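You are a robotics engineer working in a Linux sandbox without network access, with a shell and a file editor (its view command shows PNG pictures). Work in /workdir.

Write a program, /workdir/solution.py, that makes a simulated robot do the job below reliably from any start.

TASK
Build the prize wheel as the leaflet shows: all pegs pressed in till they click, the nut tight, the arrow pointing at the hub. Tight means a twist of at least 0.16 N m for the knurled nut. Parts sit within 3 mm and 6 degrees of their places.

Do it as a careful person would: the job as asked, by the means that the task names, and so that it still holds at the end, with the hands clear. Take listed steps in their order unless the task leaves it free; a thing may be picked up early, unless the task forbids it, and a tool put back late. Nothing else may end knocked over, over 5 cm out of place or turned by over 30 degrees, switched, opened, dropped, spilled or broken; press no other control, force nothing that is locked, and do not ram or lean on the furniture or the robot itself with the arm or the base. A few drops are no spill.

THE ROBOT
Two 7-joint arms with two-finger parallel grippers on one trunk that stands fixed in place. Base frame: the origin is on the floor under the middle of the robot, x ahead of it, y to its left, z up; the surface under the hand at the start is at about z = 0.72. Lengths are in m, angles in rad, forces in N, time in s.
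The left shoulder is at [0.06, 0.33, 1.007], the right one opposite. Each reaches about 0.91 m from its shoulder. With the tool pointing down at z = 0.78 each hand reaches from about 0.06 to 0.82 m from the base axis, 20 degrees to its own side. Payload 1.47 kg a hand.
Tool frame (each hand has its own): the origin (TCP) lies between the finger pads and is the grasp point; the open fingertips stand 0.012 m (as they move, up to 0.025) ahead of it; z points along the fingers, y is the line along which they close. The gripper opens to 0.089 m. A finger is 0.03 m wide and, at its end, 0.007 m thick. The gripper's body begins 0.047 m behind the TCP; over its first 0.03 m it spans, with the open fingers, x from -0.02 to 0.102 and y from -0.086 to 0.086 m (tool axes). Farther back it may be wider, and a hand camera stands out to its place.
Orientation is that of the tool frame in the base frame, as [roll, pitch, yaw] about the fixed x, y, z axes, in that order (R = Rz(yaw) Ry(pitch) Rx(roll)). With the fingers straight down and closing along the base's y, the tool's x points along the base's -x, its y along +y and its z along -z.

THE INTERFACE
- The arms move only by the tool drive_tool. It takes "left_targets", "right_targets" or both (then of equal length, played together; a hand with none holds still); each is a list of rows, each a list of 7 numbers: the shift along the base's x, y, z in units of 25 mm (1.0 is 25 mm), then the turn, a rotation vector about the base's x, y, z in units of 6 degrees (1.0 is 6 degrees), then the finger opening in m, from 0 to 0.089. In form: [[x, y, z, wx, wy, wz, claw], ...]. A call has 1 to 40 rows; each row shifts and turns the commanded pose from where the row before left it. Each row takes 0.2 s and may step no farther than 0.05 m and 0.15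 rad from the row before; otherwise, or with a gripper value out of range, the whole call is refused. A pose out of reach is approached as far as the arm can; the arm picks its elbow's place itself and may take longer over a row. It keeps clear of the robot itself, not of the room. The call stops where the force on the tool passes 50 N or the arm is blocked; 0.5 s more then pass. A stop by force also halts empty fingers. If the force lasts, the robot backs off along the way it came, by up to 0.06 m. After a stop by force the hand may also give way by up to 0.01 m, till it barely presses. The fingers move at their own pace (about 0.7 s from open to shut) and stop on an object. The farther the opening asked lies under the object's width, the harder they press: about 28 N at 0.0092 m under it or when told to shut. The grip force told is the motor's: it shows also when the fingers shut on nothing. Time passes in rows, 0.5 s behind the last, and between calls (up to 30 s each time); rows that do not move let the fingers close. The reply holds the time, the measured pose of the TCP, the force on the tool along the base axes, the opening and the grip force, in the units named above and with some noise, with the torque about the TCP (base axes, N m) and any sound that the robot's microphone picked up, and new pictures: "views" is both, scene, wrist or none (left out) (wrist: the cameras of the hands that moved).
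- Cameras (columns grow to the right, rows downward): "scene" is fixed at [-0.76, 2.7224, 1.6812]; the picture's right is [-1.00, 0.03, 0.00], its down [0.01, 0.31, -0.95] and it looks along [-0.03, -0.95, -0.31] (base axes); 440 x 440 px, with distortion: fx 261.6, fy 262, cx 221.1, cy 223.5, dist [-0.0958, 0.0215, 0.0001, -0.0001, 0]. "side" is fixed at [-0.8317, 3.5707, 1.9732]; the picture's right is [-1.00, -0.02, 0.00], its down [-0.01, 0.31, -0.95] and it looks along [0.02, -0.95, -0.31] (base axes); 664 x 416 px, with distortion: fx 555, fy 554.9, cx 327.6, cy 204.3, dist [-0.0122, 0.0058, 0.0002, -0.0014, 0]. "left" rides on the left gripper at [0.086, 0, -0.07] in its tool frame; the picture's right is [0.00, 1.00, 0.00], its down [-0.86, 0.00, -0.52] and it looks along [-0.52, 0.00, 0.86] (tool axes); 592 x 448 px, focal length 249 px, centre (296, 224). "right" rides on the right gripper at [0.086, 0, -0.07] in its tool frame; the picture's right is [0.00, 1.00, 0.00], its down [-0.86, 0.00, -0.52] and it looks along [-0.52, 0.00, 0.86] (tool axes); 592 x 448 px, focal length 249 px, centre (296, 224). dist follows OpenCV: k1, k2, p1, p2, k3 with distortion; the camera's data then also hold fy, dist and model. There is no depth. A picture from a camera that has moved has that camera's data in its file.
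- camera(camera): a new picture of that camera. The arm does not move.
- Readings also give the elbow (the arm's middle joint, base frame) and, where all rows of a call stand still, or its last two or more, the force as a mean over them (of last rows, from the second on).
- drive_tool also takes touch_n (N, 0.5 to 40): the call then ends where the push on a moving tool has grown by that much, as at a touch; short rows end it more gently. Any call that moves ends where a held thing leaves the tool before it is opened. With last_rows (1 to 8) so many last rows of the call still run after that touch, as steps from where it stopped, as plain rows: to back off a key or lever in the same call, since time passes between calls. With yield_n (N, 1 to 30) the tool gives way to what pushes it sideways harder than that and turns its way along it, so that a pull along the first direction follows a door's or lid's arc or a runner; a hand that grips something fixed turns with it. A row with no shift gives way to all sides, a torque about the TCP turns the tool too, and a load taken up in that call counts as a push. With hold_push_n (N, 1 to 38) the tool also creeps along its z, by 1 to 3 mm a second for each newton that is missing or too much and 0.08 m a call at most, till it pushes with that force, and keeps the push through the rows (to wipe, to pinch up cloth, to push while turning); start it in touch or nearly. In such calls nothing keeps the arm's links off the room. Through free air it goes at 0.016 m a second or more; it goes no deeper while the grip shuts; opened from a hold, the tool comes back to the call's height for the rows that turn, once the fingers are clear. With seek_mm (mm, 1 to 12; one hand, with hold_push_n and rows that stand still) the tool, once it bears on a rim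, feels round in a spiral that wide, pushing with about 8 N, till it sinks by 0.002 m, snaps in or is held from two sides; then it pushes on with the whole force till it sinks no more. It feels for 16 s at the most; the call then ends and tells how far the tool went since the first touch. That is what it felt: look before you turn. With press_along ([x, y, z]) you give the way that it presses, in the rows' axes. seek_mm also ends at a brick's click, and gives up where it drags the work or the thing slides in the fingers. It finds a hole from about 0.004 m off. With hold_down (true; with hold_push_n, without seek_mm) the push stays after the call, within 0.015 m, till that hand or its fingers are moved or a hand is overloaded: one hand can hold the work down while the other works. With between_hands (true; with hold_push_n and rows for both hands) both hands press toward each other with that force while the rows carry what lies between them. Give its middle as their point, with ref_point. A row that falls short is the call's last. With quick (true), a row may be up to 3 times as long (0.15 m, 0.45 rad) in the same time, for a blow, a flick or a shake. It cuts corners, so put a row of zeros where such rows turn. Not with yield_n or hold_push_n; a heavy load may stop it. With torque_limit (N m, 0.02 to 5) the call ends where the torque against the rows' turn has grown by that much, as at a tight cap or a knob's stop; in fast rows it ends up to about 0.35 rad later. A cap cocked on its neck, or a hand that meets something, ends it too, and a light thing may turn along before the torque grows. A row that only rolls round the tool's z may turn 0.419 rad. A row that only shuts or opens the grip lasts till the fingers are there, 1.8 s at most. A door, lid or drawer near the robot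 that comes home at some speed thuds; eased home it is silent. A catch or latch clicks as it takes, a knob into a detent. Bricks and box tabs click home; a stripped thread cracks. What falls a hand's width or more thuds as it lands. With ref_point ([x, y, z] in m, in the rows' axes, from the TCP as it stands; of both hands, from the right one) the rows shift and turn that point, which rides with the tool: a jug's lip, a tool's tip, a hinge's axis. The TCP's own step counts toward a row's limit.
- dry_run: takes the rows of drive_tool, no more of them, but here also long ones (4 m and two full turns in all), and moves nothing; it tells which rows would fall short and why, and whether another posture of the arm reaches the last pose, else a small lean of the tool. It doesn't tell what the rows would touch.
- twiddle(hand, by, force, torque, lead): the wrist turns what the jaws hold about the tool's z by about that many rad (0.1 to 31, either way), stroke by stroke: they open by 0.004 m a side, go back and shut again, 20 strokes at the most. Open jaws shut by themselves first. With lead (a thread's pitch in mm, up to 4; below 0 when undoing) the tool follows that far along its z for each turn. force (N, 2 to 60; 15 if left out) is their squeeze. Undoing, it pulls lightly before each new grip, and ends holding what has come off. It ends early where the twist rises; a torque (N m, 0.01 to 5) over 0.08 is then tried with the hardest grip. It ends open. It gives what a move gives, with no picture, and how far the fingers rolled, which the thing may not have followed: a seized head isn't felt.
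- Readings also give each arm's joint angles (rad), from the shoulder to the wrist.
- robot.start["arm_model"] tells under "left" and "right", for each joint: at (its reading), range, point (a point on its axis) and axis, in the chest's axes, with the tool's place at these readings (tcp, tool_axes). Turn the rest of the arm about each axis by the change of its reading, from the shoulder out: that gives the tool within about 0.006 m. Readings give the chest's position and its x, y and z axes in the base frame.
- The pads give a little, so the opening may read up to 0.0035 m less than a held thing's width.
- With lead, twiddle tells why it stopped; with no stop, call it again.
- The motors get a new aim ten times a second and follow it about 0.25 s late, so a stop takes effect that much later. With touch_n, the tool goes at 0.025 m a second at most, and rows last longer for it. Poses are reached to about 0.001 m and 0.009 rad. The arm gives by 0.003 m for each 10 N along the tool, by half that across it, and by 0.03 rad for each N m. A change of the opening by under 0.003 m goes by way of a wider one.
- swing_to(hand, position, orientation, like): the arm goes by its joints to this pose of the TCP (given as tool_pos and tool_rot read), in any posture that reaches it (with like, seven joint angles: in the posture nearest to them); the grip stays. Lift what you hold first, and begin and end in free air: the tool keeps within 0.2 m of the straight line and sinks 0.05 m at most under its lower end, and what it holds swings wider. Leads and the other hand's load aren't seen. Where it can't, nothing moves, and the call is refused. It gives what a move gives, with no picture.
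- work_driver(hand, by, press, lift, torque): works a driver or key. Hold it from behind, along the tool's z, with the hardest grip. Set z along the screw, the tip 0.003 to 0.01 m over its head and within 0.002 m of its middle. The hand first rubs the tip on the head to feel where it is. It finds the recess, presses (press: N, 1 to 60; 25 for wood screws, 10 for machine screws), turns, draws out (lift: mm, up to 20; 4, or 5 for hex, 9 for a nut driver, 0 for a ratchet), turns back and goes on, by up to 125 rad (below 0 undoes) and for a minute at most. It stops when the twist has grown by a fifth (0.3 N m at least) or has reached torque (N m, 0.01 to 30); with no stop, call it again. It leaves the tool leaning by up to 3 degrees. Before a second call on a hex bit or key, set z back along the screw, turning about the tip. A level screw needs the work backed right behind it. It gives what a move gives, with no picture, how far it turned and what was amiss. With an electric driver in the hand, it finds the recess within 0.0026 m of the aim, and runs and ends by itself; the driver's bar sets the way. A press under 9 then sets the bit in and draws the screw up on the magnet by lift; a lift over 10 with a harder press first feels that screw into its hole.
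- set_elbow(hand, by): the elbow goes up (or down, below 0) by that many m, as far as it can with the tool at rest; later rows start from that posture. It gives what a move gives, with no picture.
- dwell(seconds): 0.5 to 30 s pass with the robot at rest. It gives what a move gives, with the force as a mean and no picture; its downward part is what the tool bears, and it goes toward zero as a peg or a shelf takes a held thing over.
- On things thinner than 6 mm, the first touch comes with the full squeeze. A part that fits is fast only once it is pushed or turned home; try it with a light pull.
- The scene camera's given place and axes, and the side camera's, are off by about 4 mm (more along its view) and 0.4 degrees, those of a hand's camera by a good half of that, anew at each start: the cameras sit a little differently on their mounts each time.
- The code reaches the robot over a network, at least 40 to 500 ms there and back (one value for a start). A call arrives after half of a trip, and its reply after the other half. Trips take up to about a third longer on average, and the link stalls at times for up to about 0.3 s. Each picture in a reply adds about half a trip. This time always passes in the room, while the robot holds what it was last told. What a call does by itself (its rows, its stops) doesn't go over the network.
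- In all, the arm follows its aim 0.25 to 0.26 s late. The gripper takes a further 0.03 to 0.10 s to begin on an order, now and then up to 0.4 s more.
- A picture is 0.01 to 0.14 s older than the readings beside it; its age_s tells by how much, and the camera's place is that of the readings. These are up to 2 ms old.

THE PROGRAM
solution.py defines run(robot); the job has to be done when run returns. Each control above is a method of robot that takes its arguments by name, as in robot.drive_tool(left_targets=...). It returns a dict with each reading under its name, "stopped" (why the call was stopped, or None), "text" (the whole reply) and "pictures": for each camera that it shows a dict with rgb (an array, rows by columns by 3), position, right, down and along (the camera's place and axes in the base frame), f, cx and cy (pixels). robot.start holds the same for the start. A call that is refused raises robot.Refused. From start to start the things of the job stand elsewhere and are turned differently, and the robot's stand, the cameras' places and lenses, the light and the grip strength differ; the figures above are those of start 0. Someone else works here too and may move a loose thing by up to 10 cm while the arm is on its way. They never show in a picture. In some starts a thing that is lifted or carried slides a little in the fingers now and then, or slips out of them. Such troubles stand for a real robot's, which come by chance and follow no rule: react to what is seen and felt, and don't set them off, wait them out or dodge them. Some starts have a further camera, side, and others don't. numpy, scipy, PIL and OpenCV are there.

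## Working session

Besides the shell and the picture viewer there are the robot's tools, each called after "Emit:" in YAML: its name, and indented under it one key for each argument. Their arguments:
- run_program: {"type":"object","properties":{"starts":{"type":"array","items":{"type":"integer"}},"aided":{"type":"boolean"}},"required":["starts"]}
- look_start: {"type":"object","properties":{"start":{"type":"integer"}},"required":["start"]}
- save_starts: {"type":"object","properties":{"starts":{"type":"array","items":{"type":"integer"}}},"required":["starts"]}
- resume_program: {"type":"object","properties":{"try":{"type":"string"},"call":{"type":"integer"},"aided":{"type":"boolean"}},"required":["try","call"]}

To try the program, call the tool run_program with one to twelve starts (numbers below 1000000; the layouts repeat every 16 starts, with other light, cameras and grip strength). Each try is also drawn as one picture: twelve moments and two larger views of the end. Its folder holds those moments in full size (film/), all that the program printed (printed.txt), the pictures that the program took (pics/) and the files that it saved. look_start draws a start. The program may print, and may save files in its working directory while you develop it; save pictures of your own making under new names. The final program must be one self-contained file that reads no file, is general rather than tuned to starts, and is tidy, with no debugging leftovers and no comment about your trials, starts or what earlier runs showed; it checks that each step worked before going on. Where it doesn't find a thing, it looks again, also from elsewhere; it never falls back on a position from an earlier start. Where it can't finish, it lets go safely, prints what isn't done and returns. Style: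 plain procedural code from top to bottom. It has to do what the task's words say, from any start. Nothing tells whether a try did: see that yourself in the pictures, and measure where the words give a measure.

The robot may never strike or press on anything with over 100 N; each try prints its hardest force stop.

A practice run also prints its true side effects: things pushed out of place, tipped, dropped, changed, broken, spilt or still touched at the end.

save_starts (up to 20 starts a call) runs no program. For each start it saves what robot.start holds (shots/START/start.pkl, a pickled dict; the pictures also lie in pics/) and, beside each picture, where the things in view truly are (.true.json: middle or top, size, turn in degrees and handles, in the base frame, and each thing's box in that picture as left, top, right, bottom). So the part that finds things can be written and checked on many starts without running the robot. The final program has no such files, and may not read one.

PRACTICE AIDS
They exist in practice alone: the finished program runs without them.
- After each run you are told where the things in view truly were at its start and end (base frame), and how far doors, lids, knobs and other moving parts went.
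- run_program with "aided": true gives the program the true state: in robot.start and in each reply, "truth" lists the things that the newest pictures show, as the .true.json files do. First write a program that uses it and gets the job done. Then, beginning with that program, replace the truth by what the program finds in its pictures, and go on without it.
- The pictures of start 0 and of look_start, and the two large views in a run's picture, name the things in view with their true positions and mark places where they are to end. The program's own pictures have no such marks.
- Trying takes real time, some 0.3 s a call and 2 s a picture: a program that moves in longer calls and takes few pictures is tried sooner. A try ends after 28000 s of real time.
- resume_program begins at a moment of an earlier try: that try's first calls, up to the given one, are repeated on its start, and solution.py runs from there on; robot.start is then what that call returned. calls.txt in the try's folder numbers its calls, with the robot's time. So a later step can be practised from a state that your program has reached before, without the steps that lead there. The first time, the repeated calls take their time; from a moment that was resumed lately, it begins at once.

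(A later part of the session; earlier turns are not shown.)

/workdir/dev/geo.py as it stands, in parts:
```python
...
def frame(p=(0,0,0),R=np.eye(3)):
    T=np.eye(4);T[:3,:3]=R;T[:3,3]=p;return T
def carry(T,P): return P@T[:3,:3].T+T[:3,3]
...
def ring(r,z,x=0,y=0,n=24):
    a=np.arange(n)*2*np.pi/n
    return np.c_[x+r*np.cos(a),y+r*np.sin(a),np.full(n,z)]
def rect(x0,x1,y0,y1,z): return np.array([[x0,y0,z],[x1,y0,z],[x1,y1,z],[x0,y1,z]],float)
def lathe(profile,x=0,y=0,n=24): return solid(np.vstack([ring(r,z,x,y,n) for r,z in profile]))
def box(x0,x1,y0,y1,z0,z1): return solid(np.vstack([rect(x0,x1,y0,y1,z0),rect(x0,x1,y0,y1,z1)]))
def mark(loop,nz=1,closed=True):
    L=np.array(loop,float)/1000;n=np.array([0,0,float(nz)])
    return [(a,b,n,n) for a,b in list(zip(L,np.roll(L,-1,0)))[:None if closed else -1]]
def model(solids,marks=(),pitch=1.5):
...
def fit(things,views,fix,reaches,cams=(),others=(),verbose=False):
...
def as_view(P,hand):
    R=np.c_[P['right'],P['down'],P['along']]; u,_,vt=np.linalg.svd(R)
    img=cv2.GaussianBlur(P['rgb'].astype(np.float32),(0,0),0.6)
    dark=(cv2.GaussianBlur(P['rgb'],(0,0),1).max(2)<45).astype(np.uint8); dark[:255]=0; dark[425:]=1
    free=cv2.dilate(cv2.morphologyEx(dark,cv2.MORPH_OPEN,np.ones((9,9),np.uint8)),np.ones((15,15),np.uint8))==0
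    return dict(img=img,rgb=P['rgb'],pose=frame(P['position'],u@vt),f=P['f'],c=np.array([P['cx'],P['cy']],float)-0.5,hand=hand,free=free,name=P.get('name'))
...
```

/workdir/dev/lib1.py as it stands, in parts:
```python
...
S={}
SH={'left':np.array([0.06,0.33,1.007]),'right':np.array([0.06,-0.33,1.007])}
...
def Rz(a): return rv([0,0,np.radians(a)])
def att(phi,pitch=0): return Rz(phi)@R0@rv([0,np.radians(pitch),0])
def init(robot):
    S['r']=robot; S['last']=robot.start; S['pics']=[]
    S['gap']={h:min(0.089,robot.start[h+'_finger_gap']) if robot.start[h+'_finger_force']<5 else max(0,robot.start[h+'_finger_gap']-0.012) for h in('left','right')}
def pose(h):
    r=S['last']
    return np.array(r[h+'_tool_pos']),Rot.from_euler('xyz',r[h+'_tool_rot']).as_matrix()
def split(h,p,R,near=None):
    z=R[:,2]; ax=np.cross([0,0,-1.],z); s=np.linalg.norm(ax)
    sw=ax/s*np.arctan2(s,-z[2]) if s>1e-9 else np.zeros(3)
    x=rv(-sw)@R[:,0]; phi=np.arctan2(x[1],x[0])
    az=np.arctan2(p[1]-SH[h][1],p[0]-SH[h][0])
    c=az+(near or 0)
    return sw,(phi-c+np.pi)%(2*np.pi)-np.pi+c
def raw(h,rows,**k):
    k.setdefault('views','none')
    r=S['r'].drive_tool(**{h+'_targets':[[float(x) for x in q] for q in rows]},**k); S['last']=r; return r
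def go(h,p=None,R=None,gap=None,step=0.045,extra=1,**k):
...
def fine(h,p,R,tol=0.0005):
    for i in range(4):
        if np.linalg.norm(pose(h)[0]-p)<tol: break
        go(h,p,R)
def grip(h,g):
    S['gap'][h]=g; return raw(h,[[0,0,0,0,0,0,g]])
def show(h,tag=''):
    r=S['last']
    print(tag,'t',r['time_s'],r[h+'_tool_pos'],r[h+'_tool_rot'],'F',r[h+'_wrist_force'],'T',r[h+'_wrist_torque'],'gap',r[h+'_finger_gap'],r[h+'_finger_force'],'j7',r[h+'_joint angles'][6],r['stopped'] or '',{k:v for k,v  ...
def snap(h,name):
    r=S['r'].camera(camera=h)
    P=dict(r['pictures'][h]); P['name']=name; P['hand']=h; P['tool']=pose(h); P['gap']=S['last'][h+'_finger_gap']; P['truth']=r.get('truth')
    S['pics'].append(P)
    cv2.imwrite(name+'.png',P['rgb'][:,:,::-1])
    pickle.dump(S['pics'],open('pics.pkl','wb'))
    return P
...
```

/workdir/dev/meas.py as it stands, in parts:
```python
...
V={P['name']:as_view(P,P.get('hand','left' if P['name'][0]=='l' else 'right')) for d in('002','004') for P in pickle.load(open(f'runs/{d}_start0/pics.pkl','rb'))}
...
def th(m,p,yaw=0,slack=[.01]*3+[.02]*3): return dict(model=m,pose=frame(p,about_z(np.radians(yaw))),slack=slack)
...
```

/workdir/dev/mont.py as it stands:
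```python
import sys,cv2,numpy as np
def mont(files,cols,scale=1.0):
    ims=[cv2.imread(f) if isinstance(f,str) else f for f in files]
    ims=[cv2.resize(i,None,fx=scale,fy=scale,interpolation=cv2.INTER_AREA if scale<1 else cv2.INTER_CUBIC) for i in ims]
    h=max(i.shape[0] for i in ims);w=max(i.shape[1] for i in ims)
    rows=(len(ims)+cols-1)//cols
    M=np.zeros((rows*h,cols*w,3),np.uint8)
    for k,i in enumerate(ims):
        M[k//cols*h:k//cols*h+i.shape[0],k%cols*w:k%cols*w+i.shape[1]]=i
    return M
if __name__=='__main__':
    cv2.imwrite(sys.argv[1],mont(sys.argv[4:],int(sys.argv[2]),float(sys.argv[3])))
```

View /workdir/dev/m1.png

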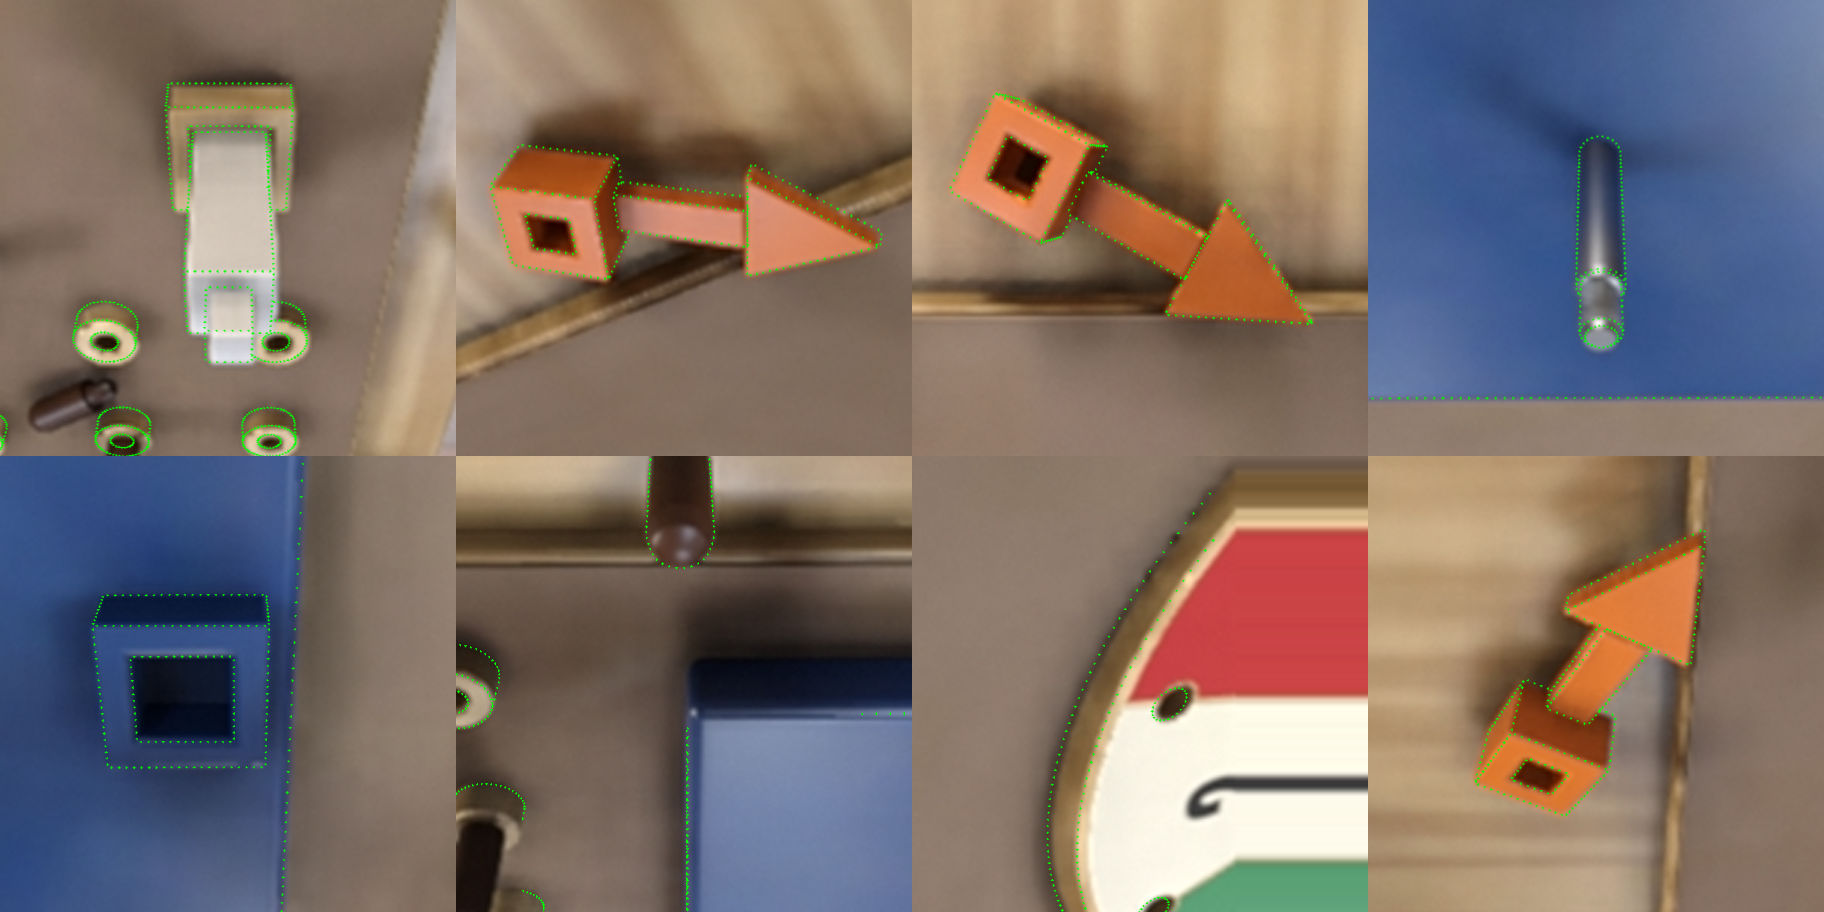

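```bash
cd /workdir; cat > dev/meas3.py <<'E'
from meas import *
fix,T=pickle.load(open('dev/fix1.pkl','rb'))
def rig():
    return model([lathe([(10,0),(10,8)],x,y) for x,y in H]+[lathe([(5,20),(5,65.5)],-45),lathe([(4,65.5),(4,78),(3,79)],-45),box(61,93,-16,16,20,34),box(-135,-105,-295,-265,0,12)],[mark(ring(4.35,8,x,y)) for x,y in H]+[mark(rect(67.5,86.5,-9.5,9.5,34))])
T=[th(rig(),(0.61,0.09,0.732),slack=[.01]*3+[1e-6,1e-6,.02]),T[4],T[5]]+T[7:]
for t in T[1:]: t['slack']=[.01]*3+list(t['slack'][3:])
views=[v for n,v in V.items() if not n.startswith('leaf')]
info=fit(T,views,fix,[3,2,2,2],cams=['left','right'],others=T,verbose=True)
for t in T: print(t['pose'][:3,3]*1000,np.degrees(Rotation.from_matrix(t['pose'][:3,:3]).as_rotvec()))
for h in fix: print(h,fix[h][:3,3]*1000,np.degrees(Rotation.from_matrix(fix[h][:3,:3]).as_rotvec()))
pickle.dump((fix,T),open('dev/fix2.pkl','wb'))
for vi,v in enumerate(views):
    I=[i for i in info if i[0]==vi]
    if not I: continue
    n=np.vstack([i[2]['n'] for i in I]);uv=(np.vstack([i[2]['uv'] for i in I])-v['c'])/249;E=np.concatenate([i[3] for i in I]);g=np.concatenate([i[4] for i in I])
    J=n;w=g**2/(g**2+144)/(1+(E/.5)**2)
    x=np.linalg.solve((J.T*w)@J+1e-3*np.eye(2),(J.T*w)@E)
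    print(v['name'],x.round(2),end='; ')
for h in fix:
    I=[i for i in info if views[i[0]]['hand']==h]
    n=np.vstack([i[2]['n'] for i in I]);uv=(np.vstack([i[2]['uv'] for i in I])-views[0]['c'])/249;E=np.concatenate([i[3] for i in I]);g=np.concatenate([i[4] for i in I]);Q=np.vstack([i[2]['Q'] for i in I])
    dq=np.c_[n,-(n*uv).sum(1)]*249/Q[:,2:]
    J=np.c_[(n*uv).sum(1),(n*uv).sum(1)*(uv**2).sum(1),dq/1000,np.cross(Q,dq)/57.3];w=g**2/(g**2+144)/(1+(E/.5)**2)
    print('\n',h,np.linalg.solve((J.T*w)@J,(J.T*w)@E))
E
time python3 dev/meas3.py
```

```text
3 rms 0.449 12823.0
2 rms 0.361 10652.0
2 rms 0.36 10665.0
2 rms 0.36 10661.0
[609.27  90.18 732.4 ] [-0.    0.   -0.04]
[513.65 363.46 732.12] [   0.      0.   -131.73]
[ 489.18 -189.83  732.08] [-0. -0.  0.]
[ 621.92 -180.86  731.94] [-0. -0.  0.]
[716.5  230.28 732.16] [ 0. -0.  0.]
[ 692.88 -317.62  722.24] [ 18.82  -4.5  151.66]
[415.07 -10.71 720.14] [ 0.  0. -0.]
[664.26 -68.8  732.15] [ 0.  0. -0.]
[ 411.   -143.79  720.09] [-0.  0.  0.]
[ 564.05 -151.75  732.06] [0. 0. 0.]
left [-0.05  0.43  2.15] [-0.09  0.16  0.07]
right [ 0.14 -1.74  1.11] [-0.25  0.01 -0.01]
l0 [ 0.02 -0.05]; l1 [0.05 0.14]; l2 [ 0.02 -0.13]; l3 [-0.1   0.06]; r0 [-0.04 -0.12]; r1 [0.05 0.05]; r2 [0.02 0.12]; r3 [-0.14 -0.06]; r4 [-0.09 -0.05]; r5 [-0.04 -0.27]; rs0 [-0.07 -0.09]; rs1 [-0.03 -0.22]; rs2 [-0.03  0.05]; rs3 [0.04 0.1 ]; rs4 [ 0.21 -0.03]; rc0 [ 0.01 -0.02]; rc1 [-0.03  0.13]; rc2 [ 0.12 -0.08]; rc3 [0.08 0.01]; rc4 [0.03 0.26]; rc5 [0.1  0.14]; ls0 [0.03 0.15]; ls1 [-0.06  0.07]; ls2 [-0.07  0.1 ]; ls3 [ 0.1  -0.06]; ls4 [-0.03 -0.12]; ls5 [-0.01 -0.04]; ls6 [0.01 0.01]; lc0 [-0.07  0.07]; lc1 [ 0.1  -0.05]; lc2 [-0.01 -0.06]; lc3 [ 0.06 -0.04]; lc4 [ 0.08 -0.03]; lc5 [0.05 0.12]; 
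 left [-0.08  0.04 -0.    0.01 -0.05 -0.    0.   -0.  ]

 right [ 0.12 -0.12  0.01 -0.    0.01 -0.   -0.   -0.  ]
real	0m8.322s
user	0m7.967s
sys	0m1.836s
```

```bash
cd /workdir; cat >> dev/lib1.py <<'E'
def tip(g): return 0.012-0.042039+np.sqrt(0.055**2-(g/2-0.009)**2)
def extra_text():
    return [l for l in S['last']['text'].split('\n') if not l.startswith(('left_','right_','chest','time_s','left joints','right joints'))]
def truth(names):
    print('   truth',[(t['name'],t['centre'],t['yaw'],t['tilt']) for t in S['pics'][-1]['truth'] if any(n in t['name'] for n in names)])
def pick(h,xy,ztip,w,phi,open_=None,pitch=0,safe=0.87,squeeze=0.012):
    R=att(phi,pitch); q=np.array([*xy,ztip]); p=q-R[:,2]*tip(w)
    go(h,[p[0],p[1],safe],R,gap=open_ or w+0.016); go(h,p+[0,0,0.02],R); go(h,p,R,step=0.01); fine(h,p,R); show(h,'at')
    grip(h,max(0,w-squeeze)); raw(h,[[0,0,0,0,0,0,S['gap'][h]]]*2); show(h,'gripped')
    P,R=pose(h); return P,R
def down(h,d,f,step=0.003):
    n=int(np.ceil(d/step)); return raw(h,[[0,0,-d/n/0.025,0,0,0,S['gap'][h]]]*n,touch_n=f)
E
cat dev/lib1.py > solution.py; cat >> solution.py <<'E'
AX=np.array([0.5643,0.0902])
def run(robot):
    init(robot)
    go('right',[0.35,-0.45,1.0],att(90))
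    h='left'
    for name,xy,z0,ztip,w,phi,seat in (('bush',(0.7165,0.2303),0.732,0.7345,0.028,-90,0.752),('wheel',(0.5137,0.3635),0.732,0.746,0.036,-60,0.764)):
        P,R=pick(h,xy,ztip,w,phi); snap(h,name+'_grip')
        off=P-[*xy,z0]
        go(h,[P[0],P[1],0.825+off[2]],R,step=0.03); S['last']=robot.dwell(seconds=1); show(h,'lifted'); snap(h,name+'_held'); truth([name])
        R2=Rz(41.7)@R if name=='wheel' else R
        off=R2@R.T@off
        p=np.array([*AX,0.825])+off; go(h,p,R2); p[2]-=0.011; fine(h,p,R2); show(h,'over'); snap(h,name+'_over')
        down(h,0.814-seat+0.006,4); show(h,'down, bottom at %.4f'%(pose(h)[0][2]-off[2])); 
        raw(h,[[0,0,0,0,0,0,S['gap'][h]]]*8,hold_push_n=10); show(h,'pushed, bottom at %.4f'%(pose(h)[0][2]-off[2])); print(extra_text())
        grip(h,w+0.012); show(h,'open'); go(h,[*AX,0.88],R2); snap(h,name+'_done'); truth([name,'base'])
    go(h,[0.35,0.45,1.0],att(-90))
    h='right'; xy=(0.622,-0.1808)
    P,R=pick(h,xy,0.736,0.03,100,open_=0.042); off=P-[*xy,0.732]
    go(h,[P[0],P[1],0.825+off[2]],R,step=0.03);snap(h,'nut_held')
    R2=Rz(-40)@R; off=R2@R.T@off
    p=np.array([*AX,0.825])+off; go(h,p,R2); p[2]-=0.011; fine(h,p,R2); show(h,'over'); snap(h,'nut_over')
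    down(h,0.012,3,0.001); show(h,'down, bottom at %.4f'%(pose(h)[0][2]-off[2])); snap(h,'nut_on'); truth(['nut'])
    for i in range(3):
        S['last']=robot.twiddle(hand=h,by=25,lead=1.25,torque=0.25); show(h,'twiddle'); print(extra_text()); snap(h,f'nut_t{i}'); truth(['nut','numbered'])
    go(h,[*AX,0.88],R2,gap=0.045); snap(h,'nut_done'); truth(['nut','numbered','base','bush'])
E
```

```text
(no output)
```

Emit:
run_program:
  starts: [0]
  aided: true

```text
start 0: the program ran to its end; ended at 107 s after 70 calls; force stops 0; side effects: none; picture: runs/005_start0/film.png
truly, at the start (base frame, m): brass bush middle [0.717, 0.23, 0.738], turned -161.0 degrees; numbered wheel middle [0.514, 0.363, 0.748], turned -132.0 degrees; pointer post middle [0.49, -0.19, 0.769], turned -90.0 degrees; arrow pointer middle [0.672, -0.307, 0.736], turned -117.0 degrees; wheel peg middle [0.416, -0.011, 0.738], turned -13.0 degrees; wheel peg middle [0.53, -0.065, 0.75], turned -90.0 degrees; wheel peg middle [0.605, -0.062, 0.75], turned -141.0 degrees; wheel peg middle [0.665, -0.069, 0.75], turned 2.0 degrees; wheel peg middle [0.412, -0.144, 0.738], turned 75.0 degrees; wheel peg middle [0.547, -0.086, 0.739], turned -58.0 degrees; wheel peg middle [0.565, -0.152, 0.75], turned -157.0 degrees; wheel peg middle [0.677, -0.098, 0.75], turned 105.0 degrees; knurled nut middle [0.623, -0.181, 0.739], turned -8.0 degrees; prize wheel base middle [0.588, 0.09, 0.771], turned -90.0 degrees; brown job board middle [0.61, 0.09, 0.732], turned -90.0 degrees
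truly, at the end (base frame, m): numbered wheel middle [0.564, 0.09, 0.78], turned -86.0 degrees; pointer post middle [0.49, -0.19, 0.769], turned -90.0 degrees; wheel peg middle [0.416, -0.011, 0.738], turned -13.0 degrees; wheel peg middle [0.53, -0.065, 0.75], turned -90.0 degrees; wheel peg middle [0.605, -0.062, 0.75], turned -141.0 degrees; wheel peg middle [0.412, -0.144, 0.738], turned 75.0 degrees; wheel peg middle [0.547, -0.086, 0.739], turned -58.0 degrees; knurled nut middle [0.573, 0.062, 0.787], turned -178.0 degrees; prize wheel base middle [0.587, 0.09, 0.771], turned -90.0 degrees; brown job board middle [0.61, 0.09, 0.732], turned -90.0 degrees; prize wheel leaflet middle [0.925, 0.048, 0.853], turned -92.0 degrees; blue job board middle [0.665, -0.055, 0.526], turned -90.0 degrees
truly, parts that move: brown mailer right front ear turns from 90 (shut) to 0 (open) degrees: -0 at the start, -0 to -0 on the way, -0 at the end
75], -90.0, 0), ('wheel peg', [0.605, -0.062, 0.75], -141.0, 0), ('wheel peg', [0.665, -0.069, 0.75], 2.0, 0), ('wheel peg', [0.412, -0.144, 0.738], 75.0, 0), ('wheel peg', [0.547, -0.086, 0.739], -58.0, 90), ('wheel peg', [0.565, -0.152, 0.75], -157.0, 0), ('wheel peg', [0.677, -0.098, 0.75], 105.0, 0), ('prize wheel base', [0.587, 0.09, 0.771], -90.0, 0), ('prize wheel leaflet', [0.925, 0.048, 0.853], -92.0, 0)]
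at t 67.2 [0.6221, -0.181, 0.7606] [-3.138, -0.002, 1.74] F [-0.9, -0.8, 0.8] T [0.0, -0.01, -0.03] gap 0.0425 0.1 j7 -0.976  
gripped t 69.4 [0.6222, -0.1809, 0.7607] [-3.138, -0.002, 1.74] F [0.6, 0.1, -0.1] T [0.0, -0.01, 0.0] gap 0.0292 27.6 j7 -0.976  
over t 76.6 [0.572, 0.062, 0.8519] [-3.138, -0.003, 1.103] F [0.7, 0.0, -0.4] T [0.0, 0.02, -0.03] gap 0.0292 28.0 j7 0.094  {'right hand out of reach, approached as far as the arm can': 'row 1 (row 1: joint 1 at its end (1 is at the shoulder); short by 0.032 m and 0.07 rad)'}
down, bottom at 0.8113 t 79.8 [0.572, 0.0627, 0.84] [-3.138, -0.003, 1.103] F [-1.0, 0.1, -1.3] T [-0.02, 0.01, -0.01] gap 0.0292 27.3 j7 0.098  
   truth [('knurled nut', [0.572, 0.062, 0.818], -44.0, 1)]
twiddle t 100.7 [0.572, 0.0614, 0.8361] [-3.14, 0.01, -1.878] F [0.0, 0.5, 0.0] T [0.0, -0.04, -0.01] gap 0.0 17.0 j7 3.061 the grip shut on nothing {'fingers rolled': 2.618, 'strokes': 2}
['fingers rolled: 2.618', 'strokes: 2', 'stopped: the grip shut on nothing']
   truth [('numbered wheel', [0.564, 0.09, 0.78], -86.0, 0), ('knurled nut', [0.573, 0.062, 0.787], -178.0, 48)]
twiddle t 103.0 [0.572, 0.0614, 0.8361] [-3.14, 0.01, -1.878] F [0.1, 0.8, 0.4] T [0.02, -0.01, -0.02] gap 0.0 17.5 j7 3.061 the jaws are shut, and hold nothing {'fingers rolled': 0.0, 'strokes': 0}
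['fingers rolled: 0.0', 'strokes: 0', 'stopped: the jaws are shut, and hold nothing']
   truth [('numbered wheel', [0.564, 0.09, 0.78], -86.0, 0), ('knurled nut', [0.573, 0.062, 0.787], -178.0, 48)]
twiddle t 105.3 [0.572, 0.0614, 0.8361] [-3.14, 0.01, -1.878] F [0.7, 0.4, 0.0] T [0.07, 0.0, -0.01] gap 0.0 17.1 j7 3.061 the jaws are shut, and hold nothing {'fingers rolled': 0.0, 'strokes': 0}
['fingers rolled: 0.0', 'strokes: 0', 'stopped: the jaws are shut, and hold nothing']
   truth [('numbered wheel', [0.564, 0.09, 0.78], -86.0, 0), ('knurled nut', [0.573, 0.062, 0.787], -178.0, 48)]
   truth [('numbered wheel', [0.564, 0.09, 0.78], -86.0, 0), ('knurled nut', [0.573, 0.062, 0.787], -178.0, 48), ('prize wheel base', [0.587, 0.09, 0.771], -90.0, 0)]
```

```bash
cd /workdir; d=$(ls -d runs/*_start0 | tail -1); echo $d; head -24 $d/printed.txt | cut -c1-330
```

```text
runs/005_start0
at t 8.8 [0.7163, 0.2303, 0.759] [-3.14, -0.003, -1.571] F [-0.1, -0.2, 0.5] T [0.01, 0.02, -0.02] gap 0.0437 0.1 j7 -1.684  
gripped t 10.8 [0.7162, 0.2302, 0.7589] [-3.14, -0.003, -1.571] F [0.0, -0.4, 0.2] T [-0.01, -0.01, 0.01] gap 0.0262 25.4 j7 -1.684  
lifted t 14.1 [0.7177, 0.2297, 0.8508] [3.142, -0.003, -1.571] F [-0.1, -0.1, 0.0] T [-0.01, -0.01, 0.03] gap 0.0262 26.0 j7 -1.658  
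   truth [('brass bush', [0.718, 0.23, 0.83], -157.0, 0)]
over t 19.1 [0.5636, 0.0903, 0.841] [3.142, -0.003, -1.571] F [0.6, -0.2, -1.1] T [0.02, 0.01, 0.02] gap 0.0262 25.4 j7 -1.386  
down, bottom at 0.7976 t 21.4 [0.5634, 0.0907, 0.8245] [-3.14, -0.003, -1.571] F [1.9, -0.1, -0.3] T [-0.01, -0.02, 0.0] gap 0.0262 26.0 j7 -1.396 stopped in row 8 (left hand): the force on the tool changed by as much as was asked; the commanded pose now lies on the row's line, as far along as the tool got {'stopped in row 8 (le
pushed, bottom at 0.7732 t 23.6 [0.5647, 0.09, 0.8001] [-3.138, -0.003, -1.571] F [2.4, -0.4, -0.1] T [-0.04, -0.08, -0.02] gap 0.0262 25.7 j7 -1.415  
[]
open t 24.6 [0.5626, 0.0905, 0.7995] [-3.138, -0.003, -1.571] F [-0.3, -0.9, 0.0] T [-0.01, 0.02, 0.02] gap 0.0404 0.0 j7 -1.415  
   truth [('brass bush', [0.565, 0.09, 0.758], -159.0, 0), ('prize wheel base', [0.587, 0.09, 0.771], -90.0, 0)]
at t 34.9 [0.5138, 0.363, 0.7698] [-3.14, -0.004, -1.049] F [-0.2, -0.2, 0.6] T [0.01, -0.04, -0.01] gap 0.0521 0.1 j7 -1.491  
gripped t 37.1 [0.5139, 0.3631, 0.7701] [3.138, 0.002, -1.049] F [-1.1, -0.9, 1.4] T [0.03, -0.2, -0.04] gap 0.0331 24.2 j7 -1.485  
lifted t 40.5 [0.5126, 0.3636, 0.8629] [3.14, 0.0, -1.047] F [0.2, 0.0, -2.3] T [-0.01, -0.01, 0.02] gap 0.0331 24.8 j7 -1.262  
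   truth [('numbered wheel', [0.512, 0.364, 0.841], -128.0, 0), ('wheel peg', [0.416, -0.011, 0.738], -13.0, 0), ('wheel peg', [0.53, -0.065, 0.75], -90.0, 0), ('wheel peg', [0.605, -0.062, 0.75], -141.0, 0), ('wheel peg', [0.665, -0.069, 0.75], 2.0, 0), ('wheel peg', [0.412, -0.144, 0.738], 75.0, 0), ('wheel peg', [0.547, -0.08
over t 46.4 [0.5648, 0.09, 0.8521] [3.138, 0.007, -0.323] F [-0.3, -0.1, -1.5] T [0.03, 0.0, -0.02] gap 0.0331 24.3 j7 -0.201  
down, bottom at 0.7808 t 49.8 [0.5651, 0.0897, 0.8189] [3.136, 0.003, -0.323] F [0.4, 0.2, -2.6] T [0.01, -0.06, -0.02] gap 0.0331 23.9 j7 -0.237 stopped in row 13 (left hand): the force on the tool changed by as much as was asked; the commanded pose now lies on the row's line, as far along as the tool got {'stopped in row 13 (l
pushed, bottom at 0.7639 t 52.0 [0.565, 0.0896, 0.802] [3.136, 0.0, -0.323] F [-2.2, -0.2, 9.5] T [0.08, 0.05, -0.02] gap 0.0331 24.2 j7 -0.25  
[]
open t 53.8 [0.565, 0.0896, 0.802] [3.136, 0.002, -0.323] F [0.9, -0.5, 0.4] T [-0.01, 0.01, -0.02] gap 0.0479 0.1 j7 -0.248  
   truth [('numbered wheel', [0.564, 0.09, 0.78], -86.0, 0), ('wheel peg', [0.416, -0.011, 0.738], -13.0, 0), ('wheel peg', [0.53, -0.065, 0.75], -90.0, 0), ('wheel peg', [0.605, -0.062, 0.75], -141.0, 0), ('wheel peg', [0.665, -0.069, 0.75], 2.0, 0), ('wheel peg', [0.412, -0.144, 0.738], 75.0, 0), ('wheel peg', [0.547, -0.086, 
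at t 67.2 [0.6221, -0.181, 0.7606] [-3.138, -0.002, 1.74] F [-0.9, -0.8, 0.8] T [0.0, -0.01, -0.03] gap 0.0425 0.1 j7 -0.976  
gripped t 69.4 [0.6222, -0.1809, 0.7607] [-3.138, -0.002, 1.74] F [0.6, 0.1, -0.1] T [0.0, -0.01, 0.0] gap 0.0292 27.6 j7 -0.976  
over t 76.6 [0.572, 0.062, 0.8519] [-3.138, -0.003, 1.103] F [0.7, 0.0, -0.4] T [0.0, 0.02, -0.03] gap 0.0292 28.0 j7 0.094  {'right hand out of reach, approached as far as the arm can': 'row 1 (row 1: joint 1 at its end (1 is at the shoulder); short by 0.032 m and 0.07 rad)'}
down, bottom at 0.8113 t 79.8 [0.572, 0.0627, 0.84] [-3.138, -0.003, 1.103] F [-1.0, 0.1, -1.3] T [-0.02, 0.01, -0.01] gap 0.0292 27.3 j7 0.098  
```

```bash
cd /workdir; cat > dev/kin.py <<'E'
import pickle,numpy as np
from scipy.spatial.transform import Rotation as Rot
np.set_printoptions(precision=3,suppress=True,linewidth=150)
def fk(m,q):
    T=np.eye(4);axes=[];pts=[]
    for p,a,d in zip(m['point'],m['axis'],np.array(q)-m['at']):
        p=np.array(p);a=np.array(a)/np.linalg.norm(a)
        axes.append(T[:3,:3]@a);pts.append(T[:3,:3]@p+T[:3,3])
        R=Rot.from_rotvec(a*d).as_matrix();M=np.eye(4);M[:3,:3]=R;M[:3,3]=p-R@p;T=T@M
    return T[:3,:3]@m['tcp']+T[:3,3],T[:3,:3]@np.array(m['tool_axes']).T,np.array(axes),np.array(pts)
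if __name__=='__main__':
    s=pickle.load(open('shots/0/start.pkl','rb'))
    for h in('left','right'):
        for q in([0]*7,[0.3,0.3,0,1.3,0,1.0,0.5]):
            p,R,A,P=fk(s['arm_model'][h],q);print(h,p,R[:,0],R[:,2]);
            if not any(q):print(np.c_[A,P])
    for i in range(16):
        s=pickle.load(open(f'shots/{i}/start.pkl','rb'));print(i,s['left_joint angles'],s['right_joint angles'])
E
python3 dev/kin.py; sed -n 38,50p runs/005_start0/calls.txt
```

```text
left [-0.041  0.33   0.882] [-1. -0. -0.] [-0.  0.  1.]
[[ 0.     0.    -1.     0.06   0.33   0.   ]
 [-0.     1.     0.     0.06   0.33   0.   ]
 [ 0.     0.    -1.     0.06   0.33   0.293]
 [ 0.     1.    -0.     0.112  0.33   0.293]
 [ 0.     0.    -1.     0.035  0.33   0.636]
 [ 0.     1.    -0.     0.035  0.33   0.636]
 [ 0.    -0.    -1.    -0.041  0.33   0.733]]
left [0.704 0.131 0.16 ] [0.86  0.236 0.453] [ 0.493 -0.152 -0.857]
right [-0.041 -0.33   0.882] [-1. -0.  0.] [0. 0. 1.]
[[ 0.     0.     1.     0.06  -0.33   0.   ]
 [-0.     1.     0.     0.06  -0.33   0.   ]
 [-0.     0.     1.     0.06  -0.33   0.293]
 [ 0.     1.    -0.     0.112 -0.33   0.293]
 [-0.     0.     1.     0.035 -0.33   0.636]
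 [-0.     1.    -0.     0.035 -0.33   0.636]
 [ 0.     0.     1.    -0.041 -0.33   0.733]]
right [ 0.704 -0.131  0.16 ] [ 0.86  -0.236  0.452] [ 0.492  0.152 -0.857]
0 [1.063, -0.382, -0.382, 2.056, -0.14, 1.443, -2.419] [1.723, -0.723, -1.007, 1.972, -0.593, 1.602, -2.309]
1 [0.503, -0.04, 0.056, 1.911, 0.002, 1.269, -2.583] [1.504, -0.346, -1.26, 2.098, -0.356, 1.176, -2.738]
2 [0.717, -0.124, -0.201, 1.979, -0.026, 1.285, -2.616] [0.456, -0.073, -0.14, 2.089, -0.012, 1.126, -2.819]
3 [1.358, -0.346, -0.925, 2.115, -0.288, 1.251, -2.587] [1.424, -0.398, -1.196, 2.1, -0.394, 1.222, -2.744]
4 [0.696, -0.241, -0.237, 2.011, -0.058, 1.367, -2.665] [1.627, -0.588, -1.087, 2.162, -0.532, 1.318, -2.375]
5 [1.433, -0.429, -1.037, 2.206, -0.396, 1.192, -2.552] [1.466, -0.449, -0.857, 2.021, -0.339, 1.433, -2.433]
6 [0.393, 0.134, 0.291, 1.822, -0.042, 1.19, -2.443] [-1.038, -0.267, 0.799, 2.082, 0.199, 1.255, 2.82]
7 [0.508, 0.044, 0.103, 1.923, -0.005, 1.176, -2.531] [1.283, -0.791, -0.702, 2.157, -0.478, 1.632, -2.424]
8 [1.299, -0.442, -0.894, 2.122, -0.351, 1.323, -2.599] [1.707, -0.717, -1.0, 1.939, -0.586, 1.632, -2.339]
9 [0.742, -0.267, -0.086, 2.016, -0.023, 1.393, -2.48] [1.367, -0.606, -0.778, 2.101, -0.414, 1.503, -2.428]
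10 [0.614, -0.152, 0.091, 1.96, 0.016, 1.332, -2.442] [1.3, -0.754, -0.714, 2.14, -0.466, 1.613, -2.426]
11 [0.702, -0.122, -0.208, 2.136, -0.028, 1.126, -2.634] [-1.042, 0.658, 1.457, 1.744, -0.67, 1.367, -2.594]
12 [0.689, -0.229, -0.239, 2.14, -0.058, 1.223, -2.667] [-0.51, 0.398, 0.86, 1.646, -0.316, 1.244, -2.726]
13 [0.482, -0.089, 0.037, 2.037, 0.003, 1.192, -2.625] [1.225, -0.517, -1.047, 2.096, -0.454, 1.347, -2.793]
14 [0.504, -0.019, 0.068, 1.915, 0.002, 1.246, -2.569] [1.316, -0.712, -0.744, 2.161, -0.459, 1.548, -2.423]
15 [0.646, -0.188, 0.038, 1.909, 0.009, 1.419, -2.461] [1.285, -0.785, -0.703, 2.155, -0.476, 1.63, -2.426]
38 49.8 s drive_tool
39 52.0 s drive_tool
40 53.8 s drive_tool
41 55.0 s drive_tool
42 55.1 s camera
43 58.0 s drive_tool
44 60.6 s drive_tool
45 61.8 s drive_tool
46 63.2 s drive_tool
47 64.2 s drive_tool
48 65.2 s drive_tool
49 66.2 s drive_tool
50 67.2 s drive_tool
```

```bash
cd /workdir; cat >> dev/lib1.py <<'E'
def swing(h,p,R):
    az=np.arctan2(p[1]-SH[h][1],p[0]-SH[h][0]); _,phi=split(h,p,R); s=1 if h=='right' else -1
    t0=S['last']['time_s']
    S['last']=S['r'].swing_to(hand=h,position=[float(x) for x in p],orientation=[float(x) for x in Rot.from_matrix(R).as_euler('xyz')],like=[s*az,0.3,0,1.7,0,1.14,-s*(phi-az)])
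    print('swing',round(S['last']['time_s']-t0,1),S['last'][h+'_joint angles'],np.round(pose(h)[0]-p,4),extra_text())
def show(h,tag=''):
    r=S['last']
    print(tag,'t',r['time_s'],r[h+'_tool_pos'],'F',r[h+'_wrist_force'],'T',r[h+'_wrist_torque'],'gap',r[h+'_finger_gap'],r[h+'_finger_force'],[l[:150] for l in extra_text()] or '')
def joints(h): print('   q',S['last'][h+'_joint angles'])
E
cat dev/lib1.py > solution.py; cat >> solution.py <<'E'
AX=np.array([0.5643,0.0902])
def run(robot):
    init(robot)
    go('left',[0.42,0.5,1.0],att(-90)); joints('left')
    h='right'; xy=(0.622,-0.1808)
    joints(h); swing(h,[0.55,-0.25,0.95],att(60))
    P,R=pick(h,xy,0.736,0.03,100,open_=0.042); off=P-[*xy,0.732]; joints(h)
    go(h,[P[0],P[1],0.825+off[2]],R,step=0.03)
    R2=Rz(-40)@R; off=R2@R.T@off
    p=np.array([*AX,0.825])+off; go(h,p,R2); p[2]-=0.011; fine(h,p,R2); show(h,'over'); snap(h,'nut_over'); joints(h)
    down(h,0.012,3,0.001); show(h,'down, bottom at %.4f'%(pose(h)[0][2]-off[2])); snap(h,'nut_on'); truth(['nut'])
    for i in range(6):
        S['last']=robot.twiddle(hand=h,by=30,lead=1.25,torque=0.25); show(h,'twiddle'); snap(h,f'nut_t{i}'); truth(['nut','numbered']); joints(h)
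        if S['last']['stopped']: break
    go(h,[*AX,0.88],None,gap=0.045);go(h,[*AX,0.88],R2); snap(h,'nut_done'); truth(['nut','numbered','base','bush'])
E
```

```text
(no output)
```

Emit:
resume_program:
  try: "runs/005_start0"
  call: 42
  aided: true

```text
start 0: the program ran to its end; ended at 247 s after 28 calls; force stops 0; side effects: none; picture: runs/006_start0/film.png
truly, at the start (base frame, m): brass bush middle [0.717, 0.23, 0.738], turned -161.0 degrees; numbered wheel middle [0.514, 0.363, 0.748], turned -132.0 degrees; pointer post middle [0.49, -0.19, 0.769], turned -90.0 degrees; arrow pointer middle [0.672, -0.307, 0.736], turned -117.0 degrees; wheel peg middle [0.416, -0.011, 0.738], turned -13.0 degrees; wheel peg middle [0.53, -0.065, 0.75], turned -90.0 degrees; wheel peg middle [0.605, -0.062, 0.75], turned -141.0 degrees; wheel peg middle [0.665, -0.069, 0.75], turned 2.0 degrees; wheel peg middle [0.412, -0.144, 0.738], turned 75.0 degrees; wheel peg middle [0.547, -0.086, 0.739], turned -58.0 degrees; wheel peg middle [0.565, -0.152, 0.75], turned -157.0 degrees; wheel peg middle [0.677, -0.098, 0.75], turned 105.0 degrees; knurled nut middle [0.623, -0.181, 0.739], turned -8.0 degrees; prize wheel base middle [0.588, 0.09, 0.771], turned -90.0 degrees; brown job board middle [0.61, 0.09, 0.732], turned -90.0 degrees
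truly, at the end (base frame, m): numbered wheel middle [0.564, 0.09, 0.78], turned -86.0 degrees; pointer post middle [0.49, -0.19, 0.769], turned -90.0 degrees; arrow pointer middle [0.672, -0.307, 0.736], turned -117.0 degrees; wheel peg middle [0.416, -0.011, 0.738], turned -13.0 degrees; wheel peg middle [0.53, -0.065, 0.75], turned -90.0 degrees; wheel peg middle [0.605, -0.062, 0.75], turned -141.0 degrees; wheel peg middle [0.665, -0.069, 0.75], turned 2.0 degrees; wheel peg middle [0.412, -0.144, 0.738], turned 75.0 degrees; wheel peg middle [0.547, -0.086, 0.739], turned -58.0 degrees; wheel peg middle [0.565, -0.152, 0.75], turned -157.0 degrees; wheel peg middle [0.677, -0.098, 0.75], turned 105.0 degrees; knurled nut middle [0.564, 0.09, 0.805], turned 125.0 degrees; prize wheel base middle [0.587, 0.09, 0.771], turned -90.0 degrees; brown job board middle [0.61, 0.09, 0.732], turned -90.0 degrees; prize wheel leaflet middle [0.925, 0.048, 0.853], turned -92.0 degrees; blue job board middle [0.665, -0.055, 0.526], turned -90.0 degrees
truly, parts that move: brown mailer right front ear turns from 90 (shut) to 0 (open) degrees: -0 at the start, -0 to -0 on the way, -0 at the end; brown mailer front wall turns from 90 (shut) to 0 (open) degrees: 0 at the start, 0 to 0 on the way, 0 at the end
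   q [0.897, -0.688, -1.063, 2.175, -0.599, 1.379, -1.496]
   q [0.808, -0.986, -0.845, 2.403, -0.672, 1.534, -1.292]
swing 2.8 [0.271, 0.103, -0.115, 1.967, 0.016, 1.072, -0.901] [-0.0003 -0.0011  0.0006] []
at t 67.2 [0.6214, -0.1808, 0.761] F [0.0, -0.1, 0.0] T [-0.01, -0.01, 0.0] gap 0.0418 0.0 
gripped t 69.4 [0.6214, -0.1808, 0.7611] F [0.3, 0.2, -0.5] T [0.04, 0.0, -0.02] gap 0.0293 27.7 
   q [0.25, 0.641, 0.014, 1.77, -0.016, 0.726, -1.468]
over t 76.2 [0.5635, 0.0907, 0.8434] F [0.5, 0.1, -1.5] T [-0.02, -0.03, 0.01] gap 0.0293 28.3 
   q [0.717, 0.771, -0.028, 1.283, 0.01, 1.093, -0.344]
down, bottom at 0.8097 t 78.5 [0.5638, 0.091, 0.8388] F [0.7, 1.6, 0.3] T [0.03, -0.02, -0.01] gap 0.0293 27.7 ["stopped in row 8 (right hand): the force on the tool changed by as much as was asked; the commanded pose now lies on the row's line, as far along as t"]
   truth [('knurled nut', [0.564, 0.09, 0.817], -47.0, 1)]
twiddle t 140.3 [0.5644, 0.0898, 0.8373] F [-0.1, 0.2, -0.9] T [0.02, -0.01, -0.01] gap 0.0445 0.0 ['fingers rolled: 19.024', 'strokes: 7']
   truth [('numbered wheel', [0.565, 0.09, 0.78], -86.0, 0), ('knurled nut', [0.564, 0.09, 0.809], -56.0, 0)]
   q [0.951, 0.813, -0.387, 1.286, 0.312, 1.101, 2.817]
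twiddle t 201.2 [0.5646, 0.0897, 0.8353] F [0.1, -0.1, 0.2] T [0.02, 0.04, -0.03] gap 0.0445 0.0 ['fingers rolled: 15.708', 'strokes: 6']
   truth [('numbered wheel', [0.565, 0.09, 0.78], -86.0, 0), ('knurled nut', [0.565, 0.09, 0.806], 124.0, 0)]
   q [0.927, 0.81, -0.349, 1.286, 0.281, 1.094, 2.845]
twiddle t 241.1 [0.5645, 0.0894, 0.8337] F [0.3, -0.4, -0.4] T [-0.02, 0.02, -0.01] gap 0.0445 0.1 ['fingers rolled: 5.428', 'strokes: 4', 'stopped: the twist at the wrist rose to the torque asked for']
   truth [('numbered wheel', [0.564, 0.09, 0.78], -86.0, 0), ('knurled nut', [0.564, 0.09, 0.805], 125.0, 0)]
   q [0.796, 0.789, -0.15, 1.288, 0.115, 1.079, 1.861]
   truth [('numbered wheel', [0.564, 0.09, 0.78], -86.0, 0), ('knurled nut', [0.564, 0.09, 0.805], 125.0, 0), ('prize wheel base', [0.587, 0.09, 0.771], -90.0, 0)]
```

```bash
cd /workdir; d=$(ls -d runs/*_start0* | tail -1); echo $d; head -12 $d/printed.txt | cut -c1-330
```

```text
runs/006_start0
   q [0.897, -0.688, -1.063, 2.175, -0.599, 1.379, -1.496]
   q [0.808, -0.986, -0.845, 2.403, -0.672, 1.534, -1.292]
swing 2.8 [0.271, 0.103, -0.115, 1.967, 0.016, 1.072, -0.901] [-0.0003 -0.0011  0.0006] []
at t 67.2 [0.6214, -0.1808, 0.761] F [0.0, -0.1, 0.0] T [-0.01, -0.01, 0.0] gap 0.0418 0.0 
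gripped t 69.4 [0.6214, -0.1808, 0.7611] F [0.3, 0.2, -0.5] T [0.04, 0.0, -0.02] gap 0.0293 27.7 
   q [0.25, 0.641, 0.014, 1.77, -0.016, 0.726, -1.468]
over t 76.2 [0.5635, 0.0907, 0.8434] F [0.5, 0.1, -1.5] T [-0.02, -0.03, 0.01] gap 0.0293 28.3 
   q [0.717, 0.771, -0.028, 1.283, 0.01, 1.093, -0.344]
down, bottom at 0.8097 t 78.5 [0.5638, 0.091, 0.8388] F [0.7, 1.6, 0.3] T [0.03, -0.02, -0.01] gap 0.0293 27.7 ["stopped in row 8 (right hand): the force on the tool changed by as much as was asked; the commanded pose now lies on the row's line, as far along as t"]
   truth [('knurled nut', [0.564, 0.09, 0.817], -47.0, 1)]
twiddle t 140.3 [0.5644, 0.0898, 0.8373] F [-0.1, 0.2, -0.9] T [0.02, -0.01, -0.01] gap 0.0445 0.0 ['fingers rolled: 19.024', 'strokes: 7']
   truth [('numbered wheel', [0.565, 0.09, 0.78], -86.0, 0), ('knurled nut', [0.564, 0.09, 0.809], -56.0, 0)]
```

```bash
cd /workdir; python3 - <<'E'
import pickle,sys
sys.path.insert(0,'dev')
import numpy as np
fix,T=pickle.load(open('dev/fix2.pkl','rb'))
open('dev/cal0.py','w').write('from numpy import array\nFIX=%r\nARROW=%r\n'%({h:f.round(6) for h,f in fix.items()},T[5]['pose'].round(6)))
E
cat dev/lib1.py dev/geo.py dev/cal0.py > solution.py; cat >> solution.py <<'E'
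AX=np.array([0.5643,0.0902])
def wheel(t=10,rh=17.9,rp=76,hp=3.65,hi=5.1):
    A=np.radians(np.arange(8)*45)
    return model([lathe([(90,0),(90,t)],n=72),lathe([(rh,t),(rh,32)],n=32)],[mark(ring(hp,t,rp*np.cos(a),rp*np.sin(a))) for a in A],pitch=2)
def tool(h): return frame(*pose(h))
def goT(h,T,dz=0,**k): return go(h,T[:3,3]+[0,0,dz],T[:3,:3],**k)
def grab(h,T,R,zt,w,lift):
    G=frame([0,0,zt]-R[:,2]*tip(w),R); P=T@G
    goT(h,P,lift,gap=w+0.014); goT(h,P,0.015); goT(h,P,step=0.01); fine(h,P[:3,3],P[:3,:3],0.0008)
    grip(h,max(0,w-0.012)); show(h,'gripped')
    G=np.linalg.inv(T)@tool(h); goT(h,tool(h),lift); return G
def zz(h,G): return (tool(h)@np.linalg.inv(G))[:3,3].round(4)
def run(robot):
    init(robot)
    go('left',[0.42,0.5,1.0],att(-90))
    h='right'; swing(h,[0.55,-0.25,0.95],att(60))
    G=grab(h,frame([0.622,-0.1808,0.732]),att(100),0.003,0.03,0.09)
    P=frame([*AX,0.811],Rz(80))@G; goT(h,P,0.015); fine(h,P[:3,3]+[0,0,0.002],P[:3,:3]); joints(h)
    raw(h,[[0,0,0,0,0,0,0.018]]*6,hold_push_n=5); show(h,'nut set %s'%zz(h,G))
    for i in range(10):
        r=raw(h,[[0,0,0,0,0,0,0.018]]*2+[[0,0,-0.003,0,0,-4,0.018]]*11,torque_limit=0.12,quick=True); show(h,'stroke'); joints(h)
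        if r['stopped']: break
        raw(h,[[0,0,0,0,0,0,0.038]]*2+[[0,0,0,0,0,4,0.038]]*11,quick=True)
    S['last']=robot.twiddle(hand=h,by=3,lead=1.25,torque=0.25); show(h,'twiddle'); S['gap'][h]=0.045
    goT(h,tool(h),0.03); go(h,[0.55,0.05,0.87],att(40))
    W=dict(model=wheel(),pose=frame([*AX,0.764],Rz(-86)),slack=[.002,.002,.002,.01,.01,.1])
    def look(n):
        fit([W],[as_view(snap(h,n),h)],FIX,[6,4,2,2]); print('wheel',(W['pose'][:3,3]*1000).round(1),np.degrees(Rot.from_matrix(W['pose'][:3,:3]).as_rotvec()).round(2))
    look('w0'); truth(['nut'])
    for n,xy,phi,pitch,k,err,mode in ((0,(0.5293,-0.0648),0,0,6,0,'touch'),(1,(0.5641,-0.1517),20,25,3,0,'push'),(2,(0.6043,-0.0618),0,0,7,0.0015,'seek')):
        G=grab(h,frame([*xy,0.732]),att(phi,pitch),0.018 if pitch else 0.014,0.0125,0.09)
        hole=lambda:frame(carry(W['pose'],Rz(45*k)@[0.076,0,0]+[0,0,0.01])+[err,0,0],Rz(20))
        goT(h,hole()@G,0.05); goT(h,hole()@G,0.012); look(f'p{n}a'); P=hole()@G; fine(h,P[:3,3]+[0,0,0.002],P[:3,:3]); show(h,'over %s %s'%(zz(h,G),hole()[:3,3].round(4)))
        g=S['gap'][h]
        if mode=='touch':
            for i in range(9):
                raw(h,[[0,0,-0.08,0,0,0,g]]); show(h,'step %s'%zz(h,G))
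        elif mode=='push':
            raw(h,[[0,0,0,0,0,0,g]]*12,hold_push_n=20,press_along=[0,0,-1]); show(h,'push %s'%zz(h,G))
        else:
            raw(h,[[0,0,0,0,0,0,g]]*4,hold_push_n=20,seek_mm=3); show(h,'seek %s'%zz(h,G)); print(extra_text())
        grip(h,0.025); goT(h,tool(h),0.06); look(f'p{n}b'); print([(t['centre'],t['tilt']) for t in S['pics'][-1]['truth'] if 'peg' in t['name'] and t['centre'][2]>0.76])
    G=grab(h,frame([0.4892,-0.1898,0.732]),att(0,25),0.045,0.018,0.10)
    P=frame([0.6863,0.0902,0.766])@G; goT(h,P,0.07); goT(h,P,0.012); snap(h,'post_a'); fine(h,P[:3,3]+[0,0,0.002],P[:3,:3]); g=S['gap'][h]
    raw(h,[[0,0,0,0,0,0,g]]*12,hold_push_n=8,press_along=[0,0,-1]); show(h,'post %s'%zz(h,G))
    raw(h,[[0,0,0,0,0,0,g]]*8,hold_push_n=22,press_along=[0,0,-1]); show(h,'post %s'%zz(h,G))
    grip(h,0.03); goT(h,tool(h),0.06); snap(h,'post_b'); truth(['post'])
    go(h,[0.62,-0.25,0.88],att(0,20))
    G=grab(h,ARROW,att(180,20),0.008,0.022,0.12); snap(h,'arrow_h')
    P=frame([0.6863,0.0902,0.826],Rz(180))@G; goT(h,P,0.03); goT(h,P,0.012); snap(h,'arrow_a'); fine(h,P[:3,3]+[0,0,0.002],P[:3,:3]); g=S['gap'][h]
    raw(h,[[0,0,0,0,0,0,g]]*12,hold_push_n=8,press_along=[0,0,-1]); show(h,'arrow %s'%zz(h,G))
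    raw(h,[[0,0,0,0,0,0,g]]*8,hold_push_n=22,press_along=[0,0,-1]); show(h,'arrow %s'%zz(h,G))
    grip(h,0.035); goT(h,tool(h),0.05); snap(h,'arrow_b'); truth(['post','arrow'])
E
```

```text
(no output)
```

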